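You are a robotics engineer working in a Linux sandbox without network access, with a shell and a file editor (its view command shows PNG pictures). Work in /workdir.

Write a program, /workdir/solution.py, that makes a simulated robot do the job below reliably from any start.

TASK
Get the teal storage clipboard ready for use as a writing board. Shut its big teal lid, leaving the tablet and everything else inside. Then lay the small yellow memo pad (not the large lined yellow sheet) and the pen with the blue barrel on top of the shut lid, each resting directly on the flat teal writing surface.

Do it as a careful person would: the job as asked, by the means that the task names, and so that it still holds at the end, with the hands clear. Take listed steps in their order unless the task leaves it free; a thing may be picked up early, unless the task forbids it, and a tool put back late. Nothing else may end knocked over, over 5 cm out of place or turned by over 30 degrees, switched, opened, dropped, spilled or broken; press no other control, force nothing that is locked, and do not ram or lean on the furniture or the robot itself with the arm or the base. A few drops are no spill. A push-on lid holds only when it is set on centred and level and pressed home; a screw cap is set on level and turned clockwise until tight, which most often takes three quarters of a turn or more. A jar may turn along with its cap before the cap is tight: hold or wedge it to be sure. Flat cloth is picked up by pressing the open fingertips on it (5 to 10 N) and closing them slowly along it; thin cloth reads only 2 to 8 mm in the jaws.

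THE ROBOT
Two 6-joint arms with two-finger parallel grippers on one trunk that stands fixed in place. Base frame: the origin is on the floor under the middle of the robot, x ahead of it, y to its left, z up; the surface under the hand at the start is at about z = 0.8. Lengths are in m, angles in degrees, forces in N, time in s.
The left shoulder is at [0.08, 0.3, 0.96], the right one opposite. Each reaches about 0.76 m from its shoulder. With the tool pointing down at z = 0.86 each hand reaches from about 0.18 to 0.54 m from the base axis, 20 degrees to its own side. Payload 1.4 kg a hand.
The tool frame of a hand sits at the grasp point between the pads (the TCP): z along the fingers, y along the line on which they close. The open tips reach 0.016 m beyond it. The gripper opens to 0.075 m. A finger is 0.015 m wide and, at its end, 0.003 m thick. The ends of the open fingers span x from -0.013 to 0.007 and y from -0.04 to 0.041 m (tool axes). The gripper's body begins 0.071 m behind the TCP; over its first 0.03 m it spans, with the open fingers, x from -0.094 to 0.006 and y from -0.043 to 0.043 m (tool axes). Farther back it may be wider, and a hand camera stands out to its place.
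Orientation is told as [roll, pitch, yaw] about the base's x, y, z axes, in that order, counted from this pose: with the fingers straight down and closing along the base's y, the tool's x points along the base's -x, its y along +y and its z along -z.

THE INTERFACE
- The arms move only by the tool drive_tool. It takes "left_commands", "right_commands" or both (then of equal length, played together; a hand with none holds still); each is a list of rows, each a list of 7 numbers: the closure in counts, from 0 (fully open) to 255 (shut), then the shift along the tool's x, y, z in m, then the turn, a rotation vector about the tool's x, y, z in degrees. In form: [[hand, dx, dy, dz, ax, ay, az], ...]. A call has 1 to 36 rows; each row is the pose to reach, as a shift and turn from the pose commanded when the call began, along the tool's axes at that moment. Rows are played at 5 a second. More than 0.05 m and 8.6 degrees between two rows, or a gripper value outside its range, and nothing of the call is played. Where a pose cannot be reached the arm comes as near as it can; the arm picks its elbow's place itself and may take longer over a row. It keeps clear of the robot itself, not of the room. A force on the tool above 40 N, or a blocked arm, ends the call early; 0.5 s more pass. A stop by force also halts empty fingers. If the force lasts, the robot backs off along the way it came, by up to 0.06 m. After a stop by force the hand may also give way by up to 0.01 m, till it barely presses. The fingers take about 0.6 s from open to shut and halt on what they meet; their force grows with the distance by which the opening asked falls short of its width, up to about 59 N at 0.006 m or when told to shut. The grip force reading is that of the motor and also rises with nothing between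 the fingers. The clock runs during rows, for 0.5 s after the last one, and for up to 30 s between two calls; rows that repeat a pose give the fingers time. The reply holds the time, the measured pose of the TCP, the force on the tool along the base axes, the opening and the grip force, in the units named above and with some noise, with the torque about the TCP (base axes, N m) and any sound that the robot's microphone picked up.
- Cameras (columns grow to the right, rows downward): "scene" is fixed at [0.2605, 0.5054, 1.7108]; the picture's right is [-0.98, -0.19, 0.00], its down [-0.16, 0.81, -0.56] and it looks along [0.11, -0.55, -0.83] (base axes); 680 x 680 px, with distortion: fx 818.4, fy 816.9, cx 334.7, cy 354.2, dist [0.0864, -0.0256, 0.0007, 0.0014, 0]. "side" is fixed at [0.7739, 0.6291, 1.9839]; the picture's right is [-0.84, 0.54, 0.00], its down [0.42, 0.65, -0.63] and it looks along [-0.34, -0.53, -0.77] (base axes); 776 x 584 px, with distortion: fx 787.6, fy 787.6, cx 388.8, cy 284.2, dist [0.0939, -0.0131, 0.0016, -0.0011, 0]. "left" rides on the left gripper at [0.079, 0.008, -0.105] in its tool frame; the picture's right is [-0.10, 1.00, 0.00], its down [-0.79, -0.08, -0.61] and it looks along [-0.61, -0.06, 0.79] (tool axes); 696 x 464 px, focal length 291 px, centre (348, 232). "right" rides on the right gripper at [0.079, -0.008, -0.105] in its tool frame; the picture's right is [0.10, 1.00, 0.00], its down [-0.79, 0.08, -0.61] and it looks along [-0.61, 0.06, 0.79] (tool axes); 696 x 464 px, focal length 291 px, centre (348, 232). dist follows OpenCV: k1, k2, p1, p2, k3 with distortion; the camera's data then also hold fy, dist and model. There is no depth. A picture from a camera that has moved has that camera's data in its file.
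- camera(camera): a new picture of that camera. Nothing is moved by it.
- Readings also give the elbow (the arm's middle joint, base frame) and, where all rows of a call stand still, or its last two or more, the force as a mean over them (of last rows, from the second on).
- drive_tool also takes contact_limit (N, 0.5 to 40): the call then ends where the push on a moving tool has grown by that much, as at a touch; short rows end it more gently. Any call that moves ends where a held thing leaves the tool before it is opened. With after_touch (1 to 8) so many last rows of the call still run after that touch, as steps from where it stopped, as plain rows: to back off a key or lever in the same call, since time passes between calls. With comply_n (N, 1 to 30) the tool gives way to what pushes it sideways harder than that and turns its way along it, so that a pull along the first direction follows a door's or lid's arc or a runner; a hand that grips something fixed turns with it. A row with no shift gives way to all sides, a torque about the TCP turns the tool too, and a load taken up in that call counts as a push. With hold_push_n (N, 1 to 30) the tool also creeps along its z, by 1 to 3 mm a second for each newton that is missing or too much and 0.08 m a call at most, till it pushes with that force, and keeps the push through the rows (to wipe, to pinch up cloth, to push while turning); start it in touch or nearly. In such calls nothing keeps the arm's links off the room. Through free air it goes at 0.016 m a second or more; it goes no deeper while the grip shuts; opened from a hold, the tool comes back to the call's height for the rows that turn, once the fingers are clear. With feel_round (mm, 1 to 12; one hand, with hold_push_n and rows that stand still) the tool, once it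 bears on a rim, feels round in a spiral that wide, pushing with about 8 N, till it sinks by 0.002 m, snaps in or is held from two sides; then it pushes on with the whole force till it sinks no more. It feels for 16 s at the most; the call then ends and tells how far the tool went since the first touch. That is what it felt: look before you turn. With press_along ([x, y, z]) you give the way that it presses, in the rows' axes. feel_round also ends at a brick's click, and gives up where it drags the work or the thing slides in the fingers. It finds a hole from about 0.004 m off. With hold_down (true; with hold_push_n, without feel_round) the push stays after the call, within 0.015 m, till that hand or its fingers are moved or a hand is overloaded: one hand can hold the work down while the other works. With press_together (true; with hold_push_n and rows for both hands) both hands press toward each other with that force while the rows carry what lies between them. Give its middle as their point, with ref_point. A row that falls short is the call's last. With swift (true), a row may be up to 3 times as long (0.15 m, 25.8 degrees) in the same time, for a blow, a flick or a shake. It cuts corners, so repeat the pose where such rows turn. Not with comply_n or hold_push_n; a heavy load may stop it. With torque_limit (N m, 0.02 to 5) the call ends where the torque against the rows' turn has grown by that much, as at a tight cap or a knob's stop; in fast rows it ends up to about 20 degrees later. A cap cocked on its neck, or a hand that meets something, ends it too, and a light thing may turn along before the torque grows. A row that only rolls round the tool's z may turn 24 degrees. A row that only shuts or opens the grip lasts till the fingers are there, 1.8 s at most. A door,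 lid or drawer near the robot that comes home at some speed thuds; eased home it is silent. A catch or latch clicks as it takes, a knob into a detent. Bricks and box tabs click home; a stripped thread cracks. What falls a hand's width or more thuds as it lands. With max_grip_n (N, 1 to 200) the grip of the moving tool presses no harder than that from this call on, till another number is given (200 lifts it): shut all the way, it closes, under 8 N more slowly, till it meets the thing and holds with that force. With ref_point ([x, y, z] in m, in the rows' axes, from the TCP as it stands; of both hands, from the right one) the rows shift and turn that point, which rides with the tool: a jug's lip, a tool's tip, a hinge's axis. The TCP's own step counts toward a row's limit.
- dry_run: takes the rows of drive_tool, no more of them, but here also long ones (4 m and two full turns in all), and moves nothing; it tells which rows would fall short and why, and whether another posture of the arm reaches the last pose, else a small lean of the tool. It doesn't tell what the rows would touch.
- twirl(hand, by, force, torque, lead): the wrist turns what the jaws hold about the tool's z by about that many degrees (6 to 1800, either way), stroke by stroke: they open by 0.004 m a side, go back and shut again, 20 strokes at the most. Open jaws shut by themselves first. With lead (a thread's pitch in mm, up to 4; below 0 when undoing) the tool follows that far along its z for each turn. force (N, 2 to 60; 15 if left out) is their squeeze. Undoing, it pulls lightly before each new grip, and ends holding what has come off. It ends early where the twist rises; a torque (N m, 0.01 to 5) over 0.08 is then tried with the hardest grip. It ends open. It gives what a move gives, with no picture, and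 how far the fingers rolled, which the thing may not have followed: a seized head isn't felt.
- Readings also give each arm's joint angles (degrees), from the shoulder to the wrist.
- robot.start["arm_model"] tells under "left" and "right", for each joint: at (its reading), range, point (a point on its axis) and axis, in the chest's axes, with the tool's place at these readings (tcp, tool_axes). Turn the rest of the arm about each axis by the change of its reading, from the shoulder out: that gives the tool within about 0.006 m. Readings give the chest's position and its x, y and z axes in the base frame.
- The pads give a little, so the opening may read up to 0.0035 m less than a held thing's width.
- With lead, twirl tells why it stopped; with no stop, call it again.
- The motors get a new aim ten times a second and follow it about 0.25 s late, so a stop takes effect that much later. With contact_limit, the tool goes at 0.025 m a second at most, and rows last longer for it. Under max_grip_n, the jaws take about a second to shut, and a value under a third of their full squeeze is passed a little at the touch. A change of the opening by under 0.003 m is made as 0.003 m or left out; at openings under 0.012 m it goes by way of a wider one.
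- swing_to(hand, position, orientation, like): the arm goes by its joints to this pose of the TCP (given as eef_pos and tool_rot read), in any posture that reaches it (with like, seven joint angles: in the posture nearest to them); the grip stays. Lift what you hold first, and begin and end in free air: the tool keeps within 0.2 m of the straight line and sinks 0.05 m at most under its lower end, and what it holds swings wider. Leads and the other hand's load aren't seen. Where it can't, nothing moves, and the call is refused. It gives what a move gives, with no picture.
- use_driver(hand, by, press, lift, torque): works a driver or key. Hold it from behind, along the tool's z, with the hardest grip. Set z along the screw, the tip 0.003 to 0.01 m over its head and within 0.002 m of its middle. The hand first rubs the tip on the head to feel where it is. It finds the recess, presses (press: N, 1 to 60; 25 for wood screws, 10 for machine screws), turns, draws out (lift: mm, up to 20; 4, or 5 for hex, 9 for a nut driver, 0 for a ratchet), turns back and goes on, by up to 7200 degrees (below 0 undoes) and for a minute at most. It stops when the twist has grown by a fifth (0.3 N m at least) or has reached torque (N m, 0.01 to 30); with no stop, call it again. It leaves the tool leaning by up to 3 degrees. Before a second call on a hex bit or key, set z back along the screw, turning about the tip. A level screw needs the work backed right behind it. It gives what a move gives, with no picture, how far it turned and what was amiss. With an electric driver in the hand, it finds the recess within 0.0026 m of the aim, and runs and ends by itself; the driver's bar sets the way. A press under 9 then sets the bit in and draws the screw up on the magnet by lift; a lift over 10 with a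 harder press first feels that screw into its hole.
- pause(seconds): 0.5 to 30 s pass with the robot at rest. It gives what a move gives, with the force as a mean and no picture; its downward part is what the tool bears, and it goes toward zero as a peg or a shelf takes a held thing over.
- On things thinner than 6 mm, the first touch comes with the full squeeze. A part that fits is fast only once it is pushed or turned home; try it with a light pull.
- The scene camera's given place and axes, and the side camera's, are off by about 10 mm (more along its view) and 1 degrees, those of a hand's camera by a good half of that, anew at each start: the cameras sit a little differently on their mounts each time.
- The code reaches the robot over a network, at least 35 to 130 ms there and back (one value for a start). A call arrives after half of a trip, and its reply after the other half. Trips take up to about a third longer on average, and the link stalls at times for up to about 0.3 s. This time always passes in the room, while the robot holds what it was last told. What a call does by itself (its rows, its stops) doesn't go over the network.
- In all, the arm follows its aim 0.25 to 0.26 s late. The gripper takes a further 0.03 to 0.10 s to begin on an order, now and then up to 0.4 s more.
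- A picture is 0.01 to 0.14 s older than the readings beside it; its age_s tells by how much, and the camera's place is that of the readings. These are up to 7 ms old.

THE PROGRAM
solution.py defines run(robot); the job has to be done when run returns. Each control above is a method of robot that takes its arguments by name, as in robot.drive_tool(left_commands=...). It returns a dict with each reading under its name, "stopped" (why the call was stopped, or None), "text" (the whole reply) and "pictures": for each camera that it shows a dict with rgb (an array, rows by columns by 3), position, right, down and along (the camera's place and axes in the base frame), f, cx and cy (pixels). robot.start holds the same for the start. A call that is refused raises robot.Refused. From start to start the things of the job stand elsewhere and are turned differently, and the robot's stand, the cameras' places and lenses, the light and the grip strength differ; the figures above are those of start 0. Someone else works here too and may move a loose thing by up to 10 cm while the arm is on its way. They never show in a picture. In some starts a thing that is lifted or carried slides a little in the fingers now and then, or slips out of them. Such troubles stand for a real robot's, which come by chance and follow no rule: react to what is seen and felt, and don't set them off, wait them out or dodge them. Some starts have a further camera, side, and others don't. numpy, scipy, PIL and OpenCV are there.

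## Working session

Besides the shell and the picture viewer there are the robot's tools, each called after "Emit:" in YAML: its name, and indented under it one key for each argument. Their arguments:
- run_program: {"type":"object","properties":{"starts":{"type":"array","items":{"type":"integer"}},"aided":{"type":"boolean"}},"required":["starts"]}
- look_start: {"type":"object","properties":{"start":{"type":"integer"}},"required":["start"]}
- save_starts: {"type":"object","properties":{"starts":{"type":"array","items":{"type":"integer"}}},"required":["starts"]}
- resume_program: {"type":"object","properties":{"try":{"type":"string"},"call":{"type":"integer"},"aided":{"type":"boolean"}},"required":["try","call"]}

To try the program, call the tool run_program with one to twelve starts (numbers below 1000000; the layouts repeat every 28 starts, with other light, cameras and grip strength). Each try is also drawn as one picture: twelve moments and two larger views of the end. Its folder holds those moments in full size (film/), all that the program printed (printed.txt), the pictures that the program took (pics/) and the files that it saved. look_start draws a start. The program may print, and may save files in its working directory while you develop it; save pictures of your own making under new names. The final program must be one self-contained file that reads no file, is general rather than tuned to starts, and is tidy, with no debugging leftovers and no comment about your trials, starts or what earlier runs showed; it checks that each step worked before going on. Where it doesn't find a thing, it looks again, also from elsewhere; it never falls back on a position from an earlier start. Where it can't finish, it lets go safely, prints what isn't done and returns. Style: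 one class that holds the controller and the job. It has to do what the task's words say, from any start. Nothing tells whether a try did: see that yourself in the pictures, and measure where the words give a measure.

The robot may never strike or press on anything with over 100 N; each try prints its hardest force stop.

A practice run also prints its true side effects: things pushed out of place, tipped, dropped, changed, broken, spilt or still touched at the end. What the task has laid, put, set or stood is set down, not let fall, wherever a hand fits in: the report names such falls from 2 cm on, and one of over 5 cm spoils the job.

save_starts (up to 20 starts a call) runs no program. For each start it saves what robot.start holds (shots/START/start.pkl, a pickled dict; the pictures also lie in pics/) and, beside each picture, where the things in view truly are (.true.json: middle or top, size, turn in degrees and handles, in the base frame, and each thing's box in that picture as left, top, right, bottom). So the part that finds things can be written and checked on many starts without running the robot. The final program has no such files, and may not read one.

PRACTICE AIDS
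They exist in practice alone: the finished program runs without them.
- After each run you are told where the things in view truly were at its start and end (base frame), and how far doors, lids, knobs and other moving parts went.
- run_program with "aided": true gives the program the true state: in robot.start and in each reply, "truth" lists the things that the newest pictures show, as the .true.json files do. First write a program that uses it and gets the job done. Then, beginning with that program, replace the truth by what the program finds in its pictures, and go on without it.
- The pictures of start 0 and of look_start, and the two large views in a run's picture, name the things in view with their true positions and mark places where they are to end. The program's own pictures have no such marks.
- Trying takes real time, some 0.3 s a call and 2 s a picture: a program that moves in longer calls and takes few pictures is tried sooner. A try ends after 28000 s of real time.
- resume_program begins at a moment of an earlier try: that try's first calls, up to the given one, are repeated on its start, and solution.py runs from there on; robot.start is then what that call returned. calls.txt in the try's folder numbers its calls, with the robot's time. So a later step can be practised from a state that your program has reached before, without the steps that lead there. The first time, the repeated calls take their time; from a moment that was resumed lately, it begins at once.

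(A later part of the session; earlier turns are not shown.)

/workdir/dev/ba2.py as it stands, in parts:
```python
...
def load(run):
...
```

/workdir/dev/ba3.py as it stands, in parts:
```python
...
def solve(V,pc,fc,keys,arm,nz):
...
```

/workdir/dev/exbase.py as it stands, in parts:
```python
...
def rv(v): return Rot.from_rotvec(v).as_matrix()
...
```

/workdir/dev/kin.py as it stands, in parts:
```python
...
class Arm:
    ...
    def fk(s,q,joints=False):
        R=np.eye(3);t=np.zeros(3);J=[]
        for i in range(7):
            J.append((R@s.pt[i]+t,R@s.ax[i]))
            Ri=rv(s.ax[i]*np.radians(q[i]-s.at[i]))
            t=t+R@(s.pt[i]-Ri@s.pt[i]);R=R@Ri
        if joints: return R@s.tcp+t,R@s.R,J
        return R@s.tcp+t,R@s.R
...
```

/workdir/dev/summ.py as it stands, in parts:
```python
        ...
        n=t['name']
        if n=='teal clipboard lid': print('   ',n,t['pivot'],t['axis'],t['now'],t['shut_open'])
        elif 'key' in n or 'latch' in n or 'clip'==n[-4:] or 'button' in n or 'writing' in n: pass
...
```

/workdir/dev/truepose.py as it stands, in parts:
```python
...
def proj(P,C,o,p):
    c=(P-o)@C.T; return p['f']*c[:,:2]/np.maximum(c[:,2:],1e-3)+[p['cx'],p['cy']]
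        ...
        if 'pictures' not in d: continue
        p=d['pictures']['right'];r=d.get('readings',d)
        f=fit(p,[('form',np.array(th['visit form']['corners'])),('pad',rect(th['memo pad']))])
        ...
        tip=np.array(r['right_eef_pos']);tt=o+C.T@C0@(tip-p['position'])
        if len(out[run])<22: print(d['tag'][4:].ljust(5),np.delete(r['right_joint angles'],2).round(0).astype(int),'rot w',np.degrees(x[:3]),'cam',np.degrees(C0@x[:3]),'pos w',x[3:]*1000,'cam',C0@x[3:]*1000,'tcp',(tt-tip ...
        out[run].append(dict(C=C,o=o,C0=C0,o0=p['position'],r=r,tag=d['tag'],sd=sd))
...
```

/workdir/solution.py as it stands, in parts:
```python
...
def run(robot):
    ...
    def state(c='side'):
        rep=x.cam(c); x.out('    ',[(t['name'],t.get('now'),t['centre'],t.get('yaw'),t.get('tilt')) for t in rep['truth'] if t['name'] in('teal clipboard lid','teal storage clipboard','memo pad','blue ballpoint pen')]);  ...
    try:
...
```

```bash
cd /workdir; f(){ sed -E "s/\('teal storage clipboard'[^)]*\),? ?//; s/\('memo pad', None, \[[0-9. ,-]*0.807\][^)]*\),? ?//; s/ right t [0-9.]+ n [0-9]+//; s/ None [0-9.]+s//; s/(\.[0-9]{3})[0-9]+/\1/g; s/teal clipboard //; s/blue ballpoint //; s/ +/ /g" $1; }; f runs/004_start11/out.txt | sed -n '5,$p' | sed -E "1,28s/\('(memo pad|pen)'[^)]*\),? ?//g" | cut -c1-170; for s in 0 2; do f runs/004_start$s/out.txt | grep -E "press|heard|^grip|^ at" | cut -c1-150; done
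```

```text
P4 cmd [0.338 0.126 1.127 ] err [-0.3 -2.010 2.347] [ 0.5 -0.5 0.3] F [-2.4, -5.3, -3.8] gap 0.075
 [('lid', 91.0, [0.449, 0.132, 0.941], None, None), ]
in cmd [0.338 0.124 1.032 ] err [ 0. 0.247 -4.267] [-0.5 0.4 0.2] F [5.6, 8.1, 2.3] gap 0.075
 [('lid', 91.0, [0.449, 0.132, 0.941], None, None), ]
a72 cmd [0.338 0.054 1.021] err [ 0.1 2.038 -1.377] [-0.2 0.3 -0.1] F [2.8, 3.6, 2.6] gap 0.075
 [('lid', 79.3, [0.448, 0.107, 0.94], None, None), ]
a55 cmd [ 0.338 -0.004 0.995] err [-1.2 -1.360 -8.275] [-1.4 1.7 -0.1] F [2.9, 3.2, 1.3] gap 0.075
 [('lid', 45.8, [0.447, 0.041, 0.912], None, None), ]
a40 cmd [ 0.338 -0.047 0.958] err [-2. -0.770 -6.413] [-1. 1.6 -0.4] F [3.6, 3.9, -1.0] gap 0.075
 [('lid', 32.3, [0.447, 0.021, 0.891], None, None), ]
a25 cmd [ 0.338 -0.082 0.912] err [-1.6 -1.380 -1.589] [-0.9 1.1 -0.4] F [-1.1, 0.8, 0.9] gap 0.075
 [('lid', 18.8, [0.446, 0.007, 0.865], None, None), ]
a14 cmd [ 0.338 -0.100 0.872] err [-1.6 -0.372 -2.158] [-0.6 1.1 -0.5] F [-0.7, 0.7, 2.7] gap 0.075
 [('lid', 7.9, [0.446, -0.001, 0.843], None, None), ]
a12 cmd [ 0.338 -0.123 0.869 ] err [1.1 0.536 2.222] [-0.4 0.2 -0.2] F [-0.1, 1.8, 2.3] gap 0.075
 [('lid', 1.4, [0.446, -0.003, 0.829], None, None), ]
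a12 cmd [ 0.338 -0.157 0.876] err [-1.8 0.272 -2.754] [-0.4 0.5 -0.1] F [0.9, 1.7, -2.3] gap 0.075
 [('lid', 1.4, [0.446, -0.003, 0.829], None, None), ]
P5 cmd [ 0.423 -0.172 0.97 ] err [-0.8 -2. 3. ] [ 0.6 -0.1 -0.3] F [-4.7, -1.0, -1.4] gap 0.075
 [('lid', 1.4, [0.446, -0.003, 0.829], None, None), ]
over cmd [ 0.423 -0.102 0.874 ] err [ 0. -2.7 3.3] [0.2 0.3 0.1] F [-8.4, -5.1, -1.6] gap 0.0
press cmd [ 0.423 -0.102 0.844 ] err [ 2. -0.1 6.2] [ 0.5 -0.3 0.1] F [0.4, -0.7, 1.5] gap 0.0
press cmd [ 0.423 -0.102 0.838 ] err [ 1.9 0.1 11.1] [ 0.5 -0.4 0.1] F [1.6, -0.6, 3.1] gap 0.0
press cmd [ 0.423 -0.102 0.832 ] err [ 1.9 -0.1 16.2] [ 0.5 -0.4 0.1] F [1.1, 1.1, 6.0] gap 0.0
press cmd [ 0.423 -0.102 0.824 ] err [ 2. -0.3 20.7] [ 0.5 -0.6 0.1] F [1.2, 0.2, 9.3] gap 0.0
 ['heard: click']
 [('lid', -0.0, [0.446, -0.003, 0.826], None, None), ]
up cmd [ 0.423 -0.102 0.904 ] err [ -0.3 -2.2 -10. ] [-0.6 1.3 0.1] F [1.0, -0.7, -2.0] gap 0.0
P6 cmd [ 0.42 -0.25 0.97] err [ 0.9 0.3 -6.8] [-0.1 0.6 0.1] F [-1.1, -0.5, -1.9] gap 0.075
 [('lid', -0.0, [0.446, -0.003, 0.826], None, None), ('memo pad', None, [0.319, -0.241, 0.804], 109.0, 0), ('pen', None, [0.631, -0.271, 0.805], -110.0, 0), ]
memo pad (0, 0, array([ 3.643, 13.044, 0. , 130.371, 36.584, 89.998, 74.645]))
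hover cmd [ 0.319 -0.241 0.876] err [ 0.2 1.3 -0. ] [-0. 0.3 0.3] F [5.0, 0.6, 0.8] gap 0.075
low cmd [ 0.319 -0.241 0.846] err [1.2 0.6 3.2] [ 0. -0.4 0.1] F [-1.7, 0.2, 1.3] gap 0.075
low2 cmd [ 0.317 -0.241 0.827] err [2.4 1.1 3. ] [ 0.1 -0.5 0.1] F [-0.1, 1.0, 1.9] gap 0.075
down cmd [ 0.316 -0.242 0.806 ] err [2.2 1.1 8.6] [ 0.2 -0.5 0.1] F [1.0, -0.4, 8.4] gap 0.075
 at [-0.000 0. -0.001]
ease cmd [ 0.316 -0.242 0.816 ] err [ 0.5 0.7 -1.2] [ 0.1 -0.1 0.1] F [0.3, 0.2, -2.3] gap 0.075
grip cmd [ 0.316 -0.242 0.816 ] err [-3.2 -0.4 -1.2] [0. 0.9 0.1] F [-0.9, 0.7, 0.6] gap 0.055
 at [-0.005 -0.001 -0.001] 15.8
lift cmd [ 0.319 -0.241 0.871] err [-2.8 -0.5 -3.8] [0.1 1. 0.2] F [3.1, -0.9, -3.0] gap 0.055
 [('lid', -0.0, [0.446, -0.003, 0.826], None, None), ('memo pad', None, [0.317, -0.243, 0.857], 111.0, 0), ('pen', None, [0.631, -0.271, 0.805], -110.0, 0), ]
carry cmd [ 0.368 -0.032 0.871 ] err [-0.2 -0.5 1.5] [ 0.3 0. -0.5] F [-3.4, -2.9, -0.5] gap 0.055
set cmd [ 0.368 -0.032 0.832 ] err [ 1.7 0.7 13.5] [ 0.6 -0.3 -0.2] F [2.7, 2.3, 6.7] gap 0.055
 [('lid', -0.0, [0.446, -0.003, 0.826], None, None), ('memo pad', None, [0.37, -0.025, 0.834], 138.0, 1), ('pen', None, [0.631, -0.271, 0.805], -110.0, 0), ]
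ease cmd [ 0.368 -0.032 0.844 ] err [1.6 0.7 1.9] [ 0.6 -0.2 -0.2] F [2.5, 2.0, 2.4] gap 0.055
open cmd [ 0.368 -0.032 0.844 ] err [5.5 4.8 3.2] [ 1.5 -1.2 -0.3] F [0.6, 0.8, 1.3] gap 0.074
lift cmd [ 0.368 -0.032 0.904 ] err [-1.6 -1. -6.6] [-0.4 1. -0.2] F [-1.1, -1.1, -1.6] gap 0.075
 [('lid', -0.0, [0.446, -0.003, 0.826], None, None), ('memo pad', None, [0.37, -0.025, 0.832], 138.0, 0), ('pen', None, [0.631, -0.271, 0.805], -110.0, 0), ]
P6 cmd [ 0.42 -0.25 0.97] err [ 0.2 -0.8 2.3] [-0. -0.4 -0.1] F [-3.8, 0.9, -1.5] gap 0.075
 [('lid', -0.0, [0.446, -0.003, 0.826], None, None), ('memo pad', None, [0.37, -0.025, 0.832], 138.0, 0), ('pen', None, [0.631, -0.271, 0.805], -110.0, 0), ]
pen (-10, 10, array([ -3.349, 61.597, 0. , 52.256, 53.624, 83.448, 108.248]))
hover cmd [ 0.627 -0.272 0.875] err [ 0.346 -0.979 6.482] [ 0.1 -0.5 -0.1] F [-13.8, -0.1, -1.5] gap 0.036
low cmd [ 0.627 -0.272 0.845] err [ 0.246 -0.179 5.782] [ 0.2 -0.4 0. ] F [1.5, 0.2, 1.2] gap 0.036
low2 cmd [ 0.627 -0.272 0.824] err [1.293 0.441 8.664] [ 0.2 -0.7 0.1] F [0.4, 0.2, 1.3] gap 0.036
down cmd [ 0.626 -0.273 0.799] err [ 2.539 0.662 16.747] [ 0.3 -0.9 0.1] F [3.2, -0.7, 4.8] gap 0.036
 at [0.001 0.000 0.001]
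ease cmd [ 0.626 -0.273 0.809] err [2.439 0.862 7.347] [ 0.3 -0.9 -0. ] F [-6.1, 0.9, 0.9] gap 0.035
grip cmd [ 0.626 -0.273 0.809] err [1.339 0.362 4.347] [ 0.3 -0.4 0. ] F [-2.9, -0.2, 0.9] gap 0.009
 at [ 0. -0.000 -0.001] 32.6
lift cmd [ 0.627 -0.272 0.870] err [ -2.253 0.320 -11.617] [0.4 1. 0.1] F [-1.2, 0.0, -2.5] gap 0.009
 [('lid', -0.0, [0.446, -0.003, 0.826], None, None), ('memo pad', None, [0.37, -0.025, 0.832], 138.0, 0), ('pen', None, [0.63, -0.271, 0.847], -110.0, 3), ]
carry cmd [ 0.475 -0.005 0.870] err [-1.289 -2.320 -3.817] [-0.1 0.6 -0.1] F [-6.8, -2.9, -1.3] gap 0.009
set cmd [ 0.475 -0.005 0.831] err [2.810 1.279 9.982] [ 0.7 -0.8 0. ] F [1.3, -0.8, 2.2] gap 0.009
 [('lid', -0.0, [0.446, -0.003, 0.826], None, None), ('memo pad', None, [0.37, -0.025, 0.832], 138.0, 0), ('pen', None, [0.48, 0.003, 0.833], -78.0, 0), ]
ease cmd [ 0.475 -0.005 0.843] err [ 1.310 -0.420 -1.217] [ 0.5 -0.2 -0. ] F [-3.2, -2.8, -2.4] gap 0.009
open cmd [ 0.475 -0.005 0.843] err [3.410 0.879 1.082] [ 0.5 -0.6 -0.1] F [-1.3, -0.2, -0.1] gap 0.037
lift cmd [ 0.475 -0.005 0.903] err [-1.689 -1.820 -9.517] [-0.4 1.1 -0.1] F [-1.1, -1.4, -2.8] gap 0.037
 [('lid', -0.0, [0.446, -0.003, 0.826], None, None), ('memo pad', None, [0.37, -0.025, 0.832], 138.0, 0), ('pen', None, [0.478, 0.002, 0.833], -78.0, 0), ]
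P6 cmd [ 0.42 -0.25 0.97] err [ 1.7 1.6 -3.8] [ 0.3 0.4 -0. ] F [8.6, 2.1, 3.2] gap 0.075
press cmd [ 0.373 -0.102 0.844 ] err [1.4 0.9 6.2] [ 0.7 -0.3 0.2] F [0.4, -0.9, 1.7] gap 0.0
press cmd [ 0.373 -0.102 0.838 ] err [ 1.7 1.1 10.7] [ 0.7 -0.3 0.2] F [0.4, 0.3, 2.4] gap 0.0
press cmd [ 0.373 -0.102 0.832 ] err [ 1.8 1.1 15.2] [ 0.8 -0.4 0.2] F [-0.2, 0.1, 5.7] gap 0.0
press cmd [ 0.373 -0.102 0.824 ] err [ 1.5 1.5 19.5] [ 0.8 -0.6 0.3] F [1.3, 0.9, 11.2] gap 0.0
 ['heard: click']
 at [ 0.000 0.000 -0.001]
grip cmd [ 0.419 -0.276 0.814] err [2.7 1.4 1.5] [ 0.1 -0.6 0.1] F [1.0, -0.3, 0.3] gap 0.055
 at [-0.000 -0.000 -0.000] 16.5
 at [0.000 0.000 0.001]
grip cmd [ 0.525 -0.185 0.814] err [ 1.553 -2.633 3.329] [ 0. -0.4 0.2] F [-0.8, -0.4, -0.7] gap 0.009
 at [-0.001 -0.001 0.002] 36.2
press cmd [ 0.423 -0.052 0.844 ] err [1.8 0.4 5.8] [ 0.6 -0.5 0.4] F [2.0, 0.7, 1.7] gap 0.0
press cmd [ 0.423 -0.052 0.838 ] err [ 2.2 0.6 10.1] [ 0.5 -0.6 0.3] F [2.0, 0.9, 3.5] gap 0.0
press cmd [ 0.423 -0.052 0.832 ] err [ 2. 0.4 14.3] [ 0.6 -0.7 0.3] F [2.3, 1.3, 4.7] gap 0.0
press cmd [ 0.423 -0.052 0.824 ] err [ 2.2 0.3 19.4] [ 0.7 -0.8 0.3] F [3.1, 1.8, 8.2] gap 0.0
 ['heard: click']
 at [0.000 0.000 0.000]
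grip cmd [ 0.471 -0.155 0.812] err [ 2.6 -0.3 4.4] [ 0.3 -0.6 0. ] F [1.0, 0.0, 1.8] gap 0.054
 at [0. 0.000 0.000] 17.0
 at [ 0.000 -0.000 0. ]
grip cmd [ 0.550 -0.272 0.810] err [1.790 1.639 5.329] [ 0.4 -0.5 -0.2] F [-0.5, -0.1, 0.6] gap 0.009
 at [-0.000 0.000 0. ] 34.7
```

View /workdir/runs/004_start11/film.png

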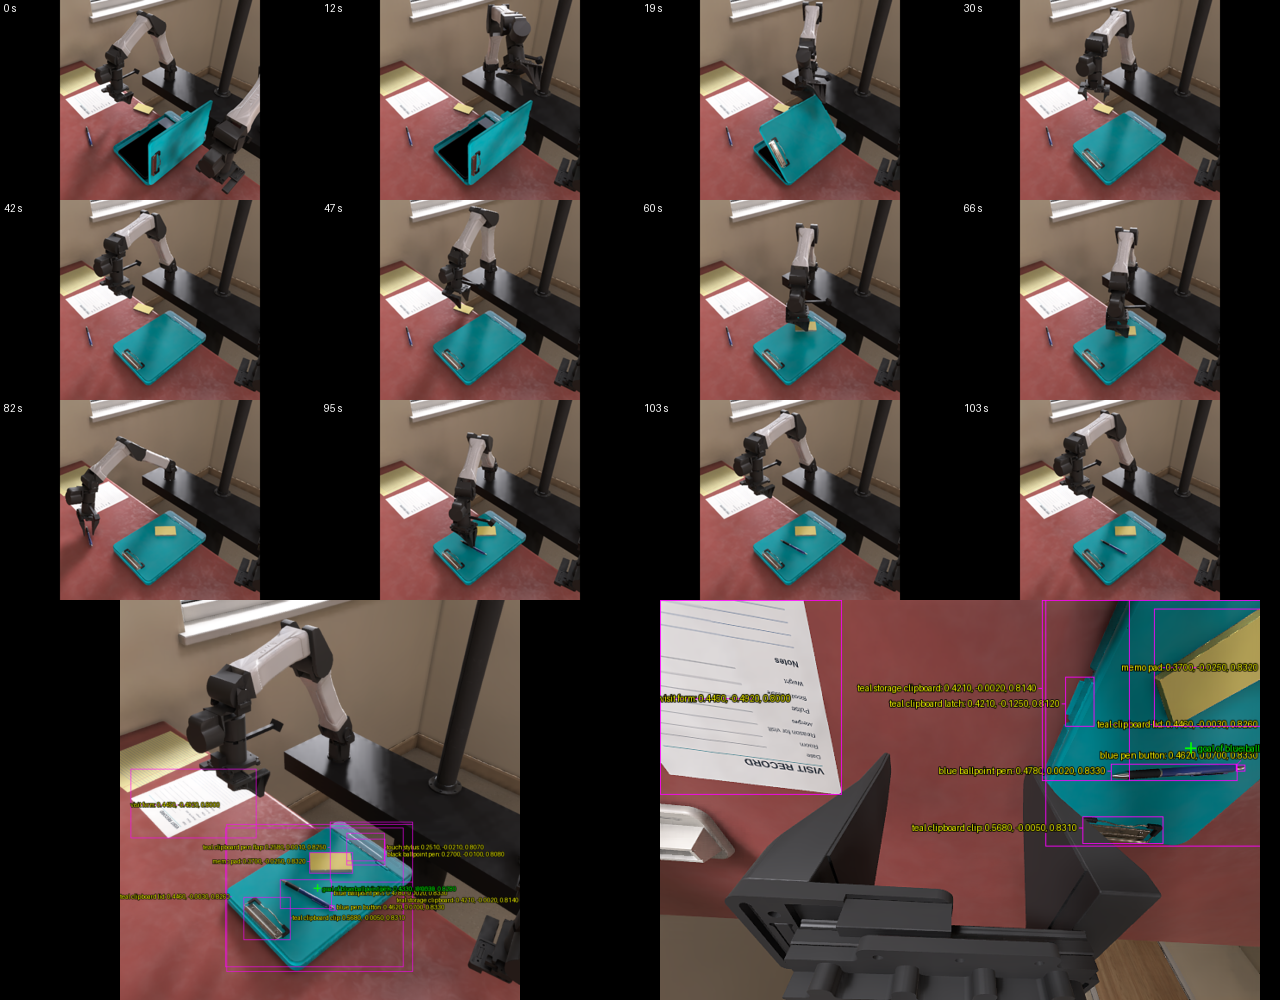

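```bash
cd /workdir; tail -14 runs/004_start2/out.txt | sed -E "s/\('(teal|memo)[^)]*\),? ?//g; s/(\.[0-9]{3})[0-9]+/\1/g; s/ +/ /g" | cut -c1-260;  python3 - <<'E'
import pickle,cv2,numpy as np,sys
L=pickle.load(open('runs/004_start2/log.pkl','rb'))
L=[d for d in L if d['tag'].startswith('cam') and 'right' in d['pictures']]
ims=[]
for i,d in enumerate(L):
    if i in(5,7,8,9,11,13,17,19,26): continue
    im=cv2.resize(d['pictures']['right']['rgb'][:,:,::-1],(348,232),interpolation=cv2.INTER_AREA);cv2.putText(im,d['tag'][4:],(5,225),0,.6,(0,255,255),1);ims.append(im)
cv2.imwrite('dev/m0.png',np.vstack([np.hstack(ims[i:i+5]) for i in range(0,20,5)]));print(len(ims))
cv2.imwrite('dev/m1.png',np.hstack([d['pictures']['right']['rgb'][:350,170:520,::-1] for d in L[-5:]]))
E
```

```text
grip right t 82.4 n 4 cmd [ 0.550 -0.272 0.810] err [1.790 1.639 5.329] [ 0.4 -0.5 -0.2] F [-0.5, -0.1, 0.6] gap 0.009 None 2.9s
 at [-0.000 0.000 0. ] 34.7
lift right t 84.3 n 6 cmd [ 0.552 -0.271 0.870] err [-1.769 1.213 -6.956] [ 0.3 0.8 -0.2] F [-3.6, -0.1, -2.4] gap 0.009 None 2.0s
 [('blue ballpoint pen', None, [0.552, -0.267, 0.852], 34.0, 1), ]
carry right t 87.9 n 17 cmd [0.477 0.044 0.870] err [ 17.776 -75.398 2.943] [ 0.3 -0.3 -8.6] F [-3.8, -3.3, 1.0] gap 0.009 None 3.9s
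 ["right hand out of reach, approached as far as the arm can: row 14 (row 14: the arm can't take that pose from this posture; short by 0.019 m and 2.0 degrees)"]
set right t 90.5 n 9 cmd [0.477 0.044 0.831] err [ 18.076 -75.098 12.143] [ 0.3 -0.3 -8.6] F [9.0, 6.8, 6.2] gap 0.009 None 3.6s
 [('blue ballpoint pen', None, [0.497, -0.025, 0.833], 62.0, 1), ]
ease right t 91.5 n 1 cmd [0.477 0.044 0.843] err [ 16.276 -76.298 1.443] [-0. 0.2 -8.6] F [-7.4, -5.1, -0.8] gap 0.009 None 1.4s
open right t 92.9 n 3 cmd [0.477 0.044 0.843] err [ 16.376 -76.098 1.643] [-0. 0.2 -8.6] F [-6.7, -4.3, -1.0] gap 0.036 None 1.3s
lift right t 94.1 n 5 cmd [0.477 0.044 0.903] err [ 20.276 -73.998 -25.456] [ 0.9 -1.1 -8.6] F [-1.8, -0.9, 1.8] gap 0.036 None 0.9s
 ['right hand out of reach, approached as far as the arm can: row 3 (row 3: joint 4 at its end (1 is at the shoulder); short by 0.006 m and 0.0 degrees)']
 [('blue ballpoint pen', None, [0.495, -0.027, 0.833], 61.0, 0), ]
P6 right t 97.2 n 11 cmd [ 0.42 -0.25 0.97] err [-23.9 -63.3 -32.9] [ 0.4 0.1 -8.2] F [7.9, -0.8, 2.3] gap 0.075 None 2.1s
22
```

View /workdir/dev/m0.png

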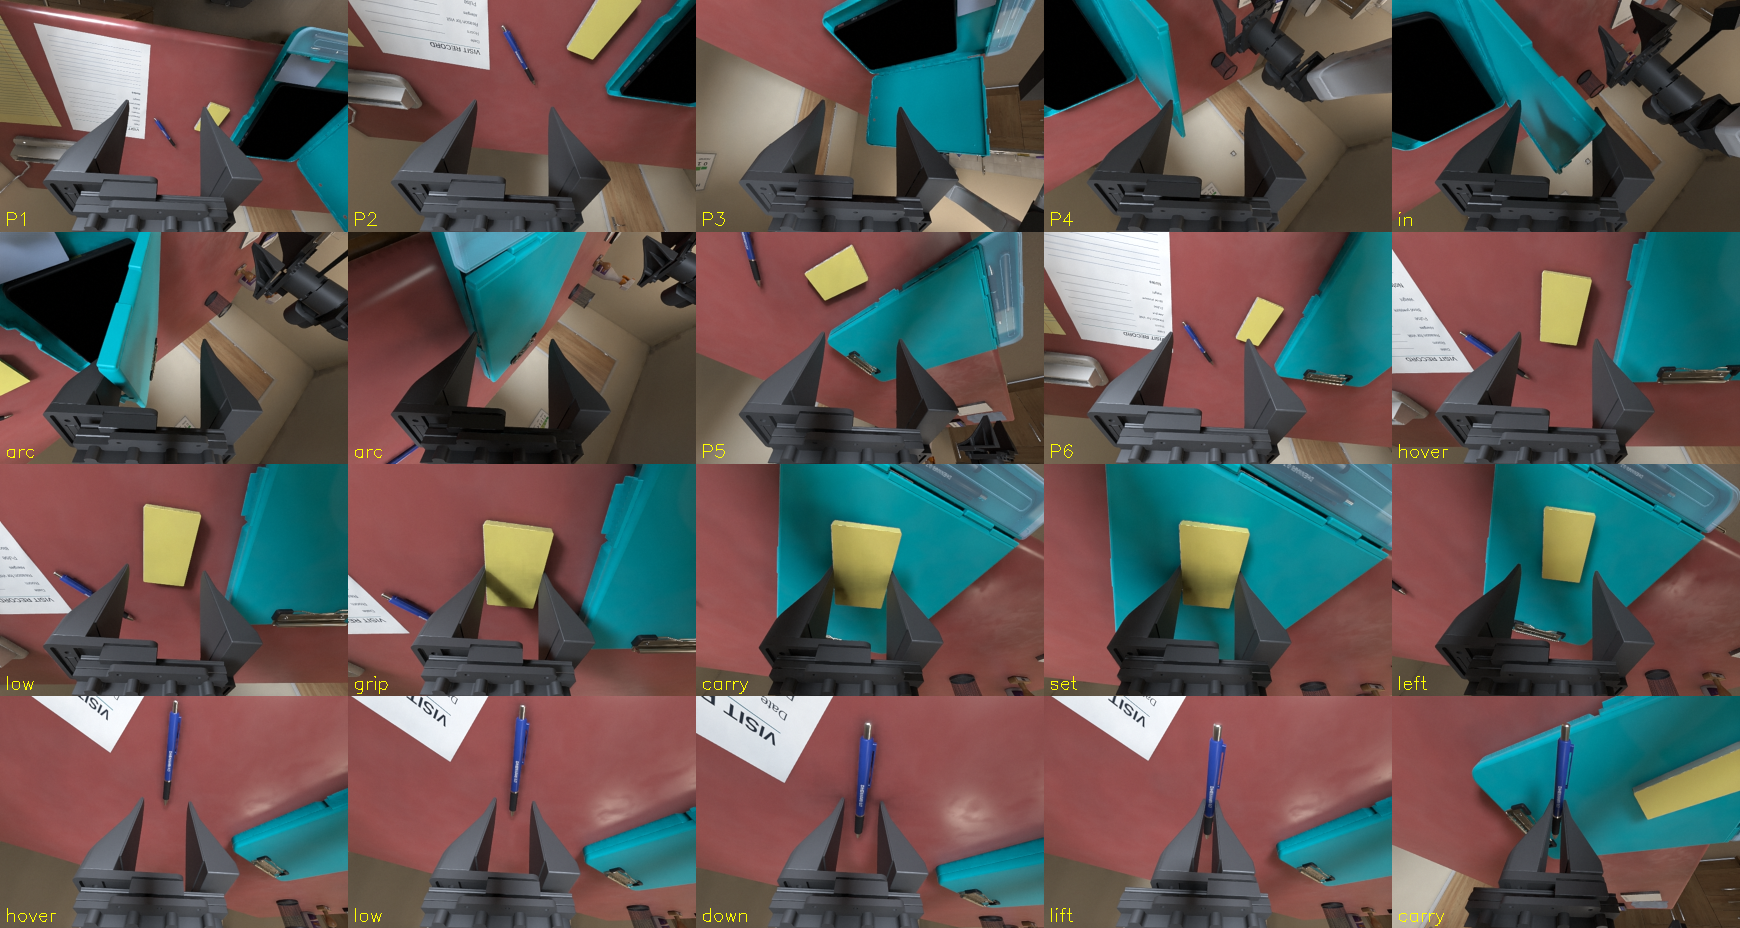

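View /workdir/dev/m1.png

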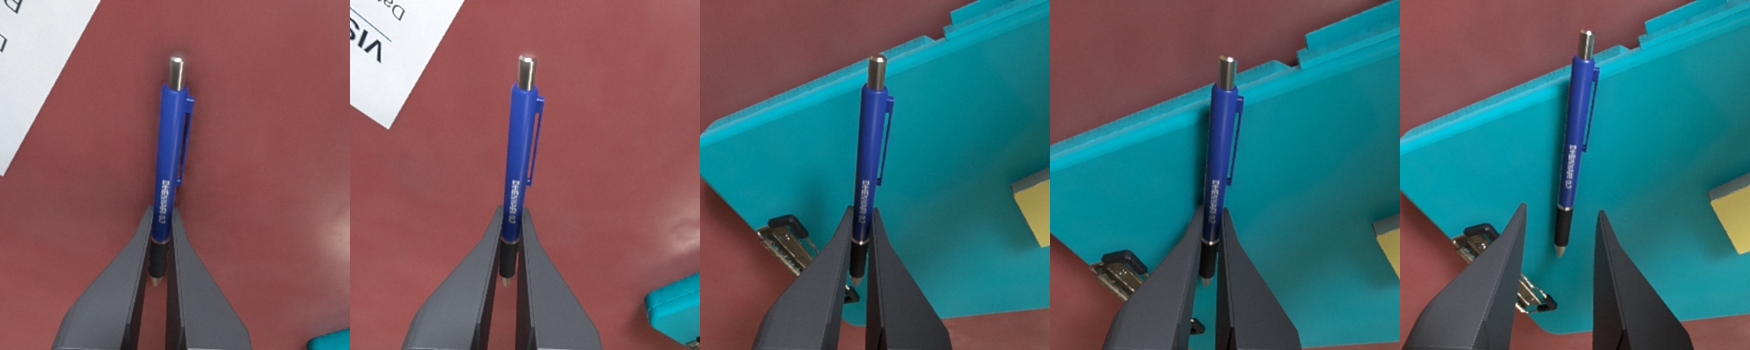

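```bash
cd /workdir; cat > dev/geom.py <<'E'
from truepose import *
np.set_printoptions(precision=1)
MOUNT=np.array([.07955,-.0087,-.1052]);MR=Rot.from_matrix([[.0975,.9952,0],[-.787,.0773,-.6122],[-.6093,.0597,.7907]]).as_matrix()
CAL={0:([.1,-.3,0],[-1.2,4.2,3.9]),6:([-.1,0,-.2],[-1.8,9.8,5.4]),8:([-.2,.3,.3],[3.7,-11.4,7.9]),9:([.5,-.1,0],[-4.4,4.4,1.])}
def ray(s,u):
    Rm=MR@rv(np.radians(CAL[s][0])).T
    return MOUNT+np.array(CAL[s][1])/1000,Rm.T@[(u[0]-347.5)/291.4,(u[1]-231.5)/291.4,1]
def tri(obs):
    A=np.zeros((3,3));b=np.zeros(3)
    for s,u,dy in obs:
        o,d=ray(s,u);d/=np.linalg.norm(d);M=np.eye(3)-np.outer(d,d);A+=M;b+=M@(o-[0,dy,0])
    return np.linalg.solve(A,b)*1000
for a,b in[((497.5,365),(426,360)),((489,339),(422.5,337.5)),((427.5,360),(352.5,356))]: print(tri([(0,a,.0185),(0,b,0)]))
tiles=[]
for s in CAL:
    L=[d for d in pickle.load(open(f'runs/003_start{s}/log.pkl','rb')) if d['tag']=='cam p']
    I=np.array([cv2.GaussianBlur(d['pictures']['right']['rgb'],(0,0),.6) for d in L]).astype(np.float32)
    red=np.percentile((I[...,0]-I[...,1]),75,axis=0);m=(red<28).astype(np.uint8)
    for sg in(-1,1):
        sub=m.copy();sub[:150]=0;sub[:,:(200 if sg<0 else 350)]=0;sub[:,(340 if sg<0 else 500):]=0
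        ys,xs=np.nonzero(sub);k=ys<ys.min()+3;u=(xs[k].mean(),ys.min()-.5)
        o,d=ray(s,u);print(s,sg,u,'at z=.0155',(o+d*(.0155-o[2])/d[2])*1000)
        if s==0:
            for v in(3,6,12,24,36,50,70,100,130):
                row=np.nonzero(m[ys.min()+v,20:670])[0]+20;row=row[(row-342)*sg>0];row=row[abs(row-u[0])<v*1.3+5]
                o,d=ray(s,(row.max()+.5 if sg<0 else row.min()-.5,ys.min()+v));inner=(o+d*(sg*.0375-o[1])/d[1])*1000
                o,d=ray(s,(row.min()-.5 if sg<0 else row.max()+.5,ys.min()+v));print('     inner',inner,'outer at x=4',(o+d*(.004-o[0])/d[0])*1000)
# overhead views of the shut clipboard and the pen
L=pickle.load(open('runs/004_start0/log.pkl','rb'));arm=Arm(L[0],'right');dq=np.array([-.6,-.7,0,1.2,1.2,-1,2.5])
def cam(d):
    p,R=arm.fk(np.array(d['readings']['right_joint angles'])+dq);p=p+[.0104,-.0005,-.0003]
    return MR@rv(np.radians(CAL[0][0])).T@R.T,p+R@(MOUNT+np.array(CAL[0][1])/1000)
B=rv([0,0,np.radians(-1)]);c=np.array([.371,-.002,.8])
def rectify(d,f,us,vs):
    C,o=cam(d);U,V=np.meshgrid(us,vs);P=f(U.ravel(),V.ravel());uv=(proj(P,C,o,d['pictures']['right'])-.5).reshape(*U.shape,2).astype(np.float32)
    im=cv2.remap(d['pictures']['right']['rgb'][:,:,::-1].copy(),uv,None,cv2.INTER_CUBIC)
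    for i,u in enumerate(us):
        if abs(u/.02-round(u/.02))<1e-3: im[::6,i]=255;cv2.putText(im,'%d'%round(u*100),(i,12),0,.4,(0,255,255))
    for i,u in enumerate(vs):
        if abs(u/.02-round(u/.02))<1e-3: im[i,::6]=255;cv2.putText(im,'%d'%round(u*100),(0,i),0,.4,(0,255,255))
    return im
T={}
for d in L: T.setdefault(d['tag'],[]).append(d)
us=np.arange(-.2,.2,.0005)
a=rectify(T['cam P5'][0],lambda u,v:c+np.c_[u,v,0*u+.028]@B.T,us,np.arange(-.14,.14,.0005))
b=rectify(T['cam P3'][0],lambda u,v:c+np.c_[u,.1235+v*.0175,v+.017]@B.T,us,np.arange(-.02,.26,.0005)[:560])
ax=rv([0,0,np.radians(-12)]);e=rectify(T['cam hover'][1],lambda u,v:np.array([.531,-.188,.805])+np.c_[u,v,0*u]@ax.T,np.arange(-.1,.1,.000125),np.arange(-.012,.012,.000125))
cv2.imwrite('dev/m0.png',np.vstack([np.hstack([a[:560],b]),e]))
E
python3 dev/geom.py
```

```text
[ 10.3  21.8 -63.8]
[ 10.4  22.2 -57. ]
[ 11.7   3.2 -64.4]
0 -1 (np.float64(256.0), np.float64(191.5)) at z=.0155 [  6.5 -40.   15.5]
     inner [  6.1 -37.5  13.4] outer at x=4 [  4.  -42.9  16. ]
     inner [  4.8 -37.5  12.9] outer at x=4 [  4.  -43.1  13.3]
     inner [  1.1 -37.5  13.6] outer at x=4 [  4.  -43.9   8.1]
     inner [ -4.4 -37.5  11.6] outer at x=4 [  4.  -45.8  -1.5]
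     inner [ -8.8 -37.5   8. ] outer at x=4 [  4.  -47.8 -10. ]
     inner [-12.9 -37.5   2.6] outer at x=4 [  4.  -51.6 -19. ]
     inner [-18.4 -37.5  -5.1] outer at x=4 [  4.  -56.2 -30.1]
     inner [-25.6 -37.5 -16.6] outer at x=4 [  4.  -62.1 -43.6]
     inner [-32.3 -37.5 -27.4] outer at x=4 [  4.  -63.5 -54.2]
0 1 (np.float64(423.5), np.float64(206.5)) at z=.0155 [ 6.  38.7 15.5]
     inner [ 3.6 37.5 16. ] outer at x=4 [ 4.  41.8 16. ]
     inner [ 1.7 37.5 16.2] outer at x=4 [ 4.  42.2 13.5]
     inner [-2.1 37.5 16.4] outer at x=4 [ 4.  43.   8.7]
     inner [-7.9 37.5 14.2] outer at x=4 [ 4.  44.5 -0.1]
     inner [-11.6  37.5   9.2] outer at x=4 [ 4.  45.9 -8.1]
     inner [-15.9  37.5   3.6] outer at x=4 [  4.   49.3 -16.3]
     inner [-22.9  37.5  -3.1] outer at x=4 [  4.   53.5 -26.7]
     inner [-30.1  37.5 -15.4] outer at x=4 [  4.   58.9 -39.8]
     inner [-38.1  37.5 -26.1] outer at x=4 [  4.   63.4 -50.7]
6 -1 (np.float64(240.68421052631578), np.float64(193.5)) at z=.0155 [  5.8 -40.2  15.5]
6 1 (np.float64(411.07142857142856), np.float64(207.5)) at z=.0155 [ 6.1 38.6 15.5]
8 -1 (np.float64(289.1875), np.float64(208.5)) at z=.0155 [  8.1 -39.6  15.5]
8 1 (np.float64(454.22222222222223), np.float64(221.5)) at z=.0155 [ 7.7 38.4 15.5]
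9 -1 (np.float64(259.46666666666664), np.float64(182.5)) at z=.0155 [  6.9 -39.5  15.5]
9 1 (np.float64(425.6842105263158), np.float64(198.5)) at z=.0155 [ 6.3 38.8 15.5]
```

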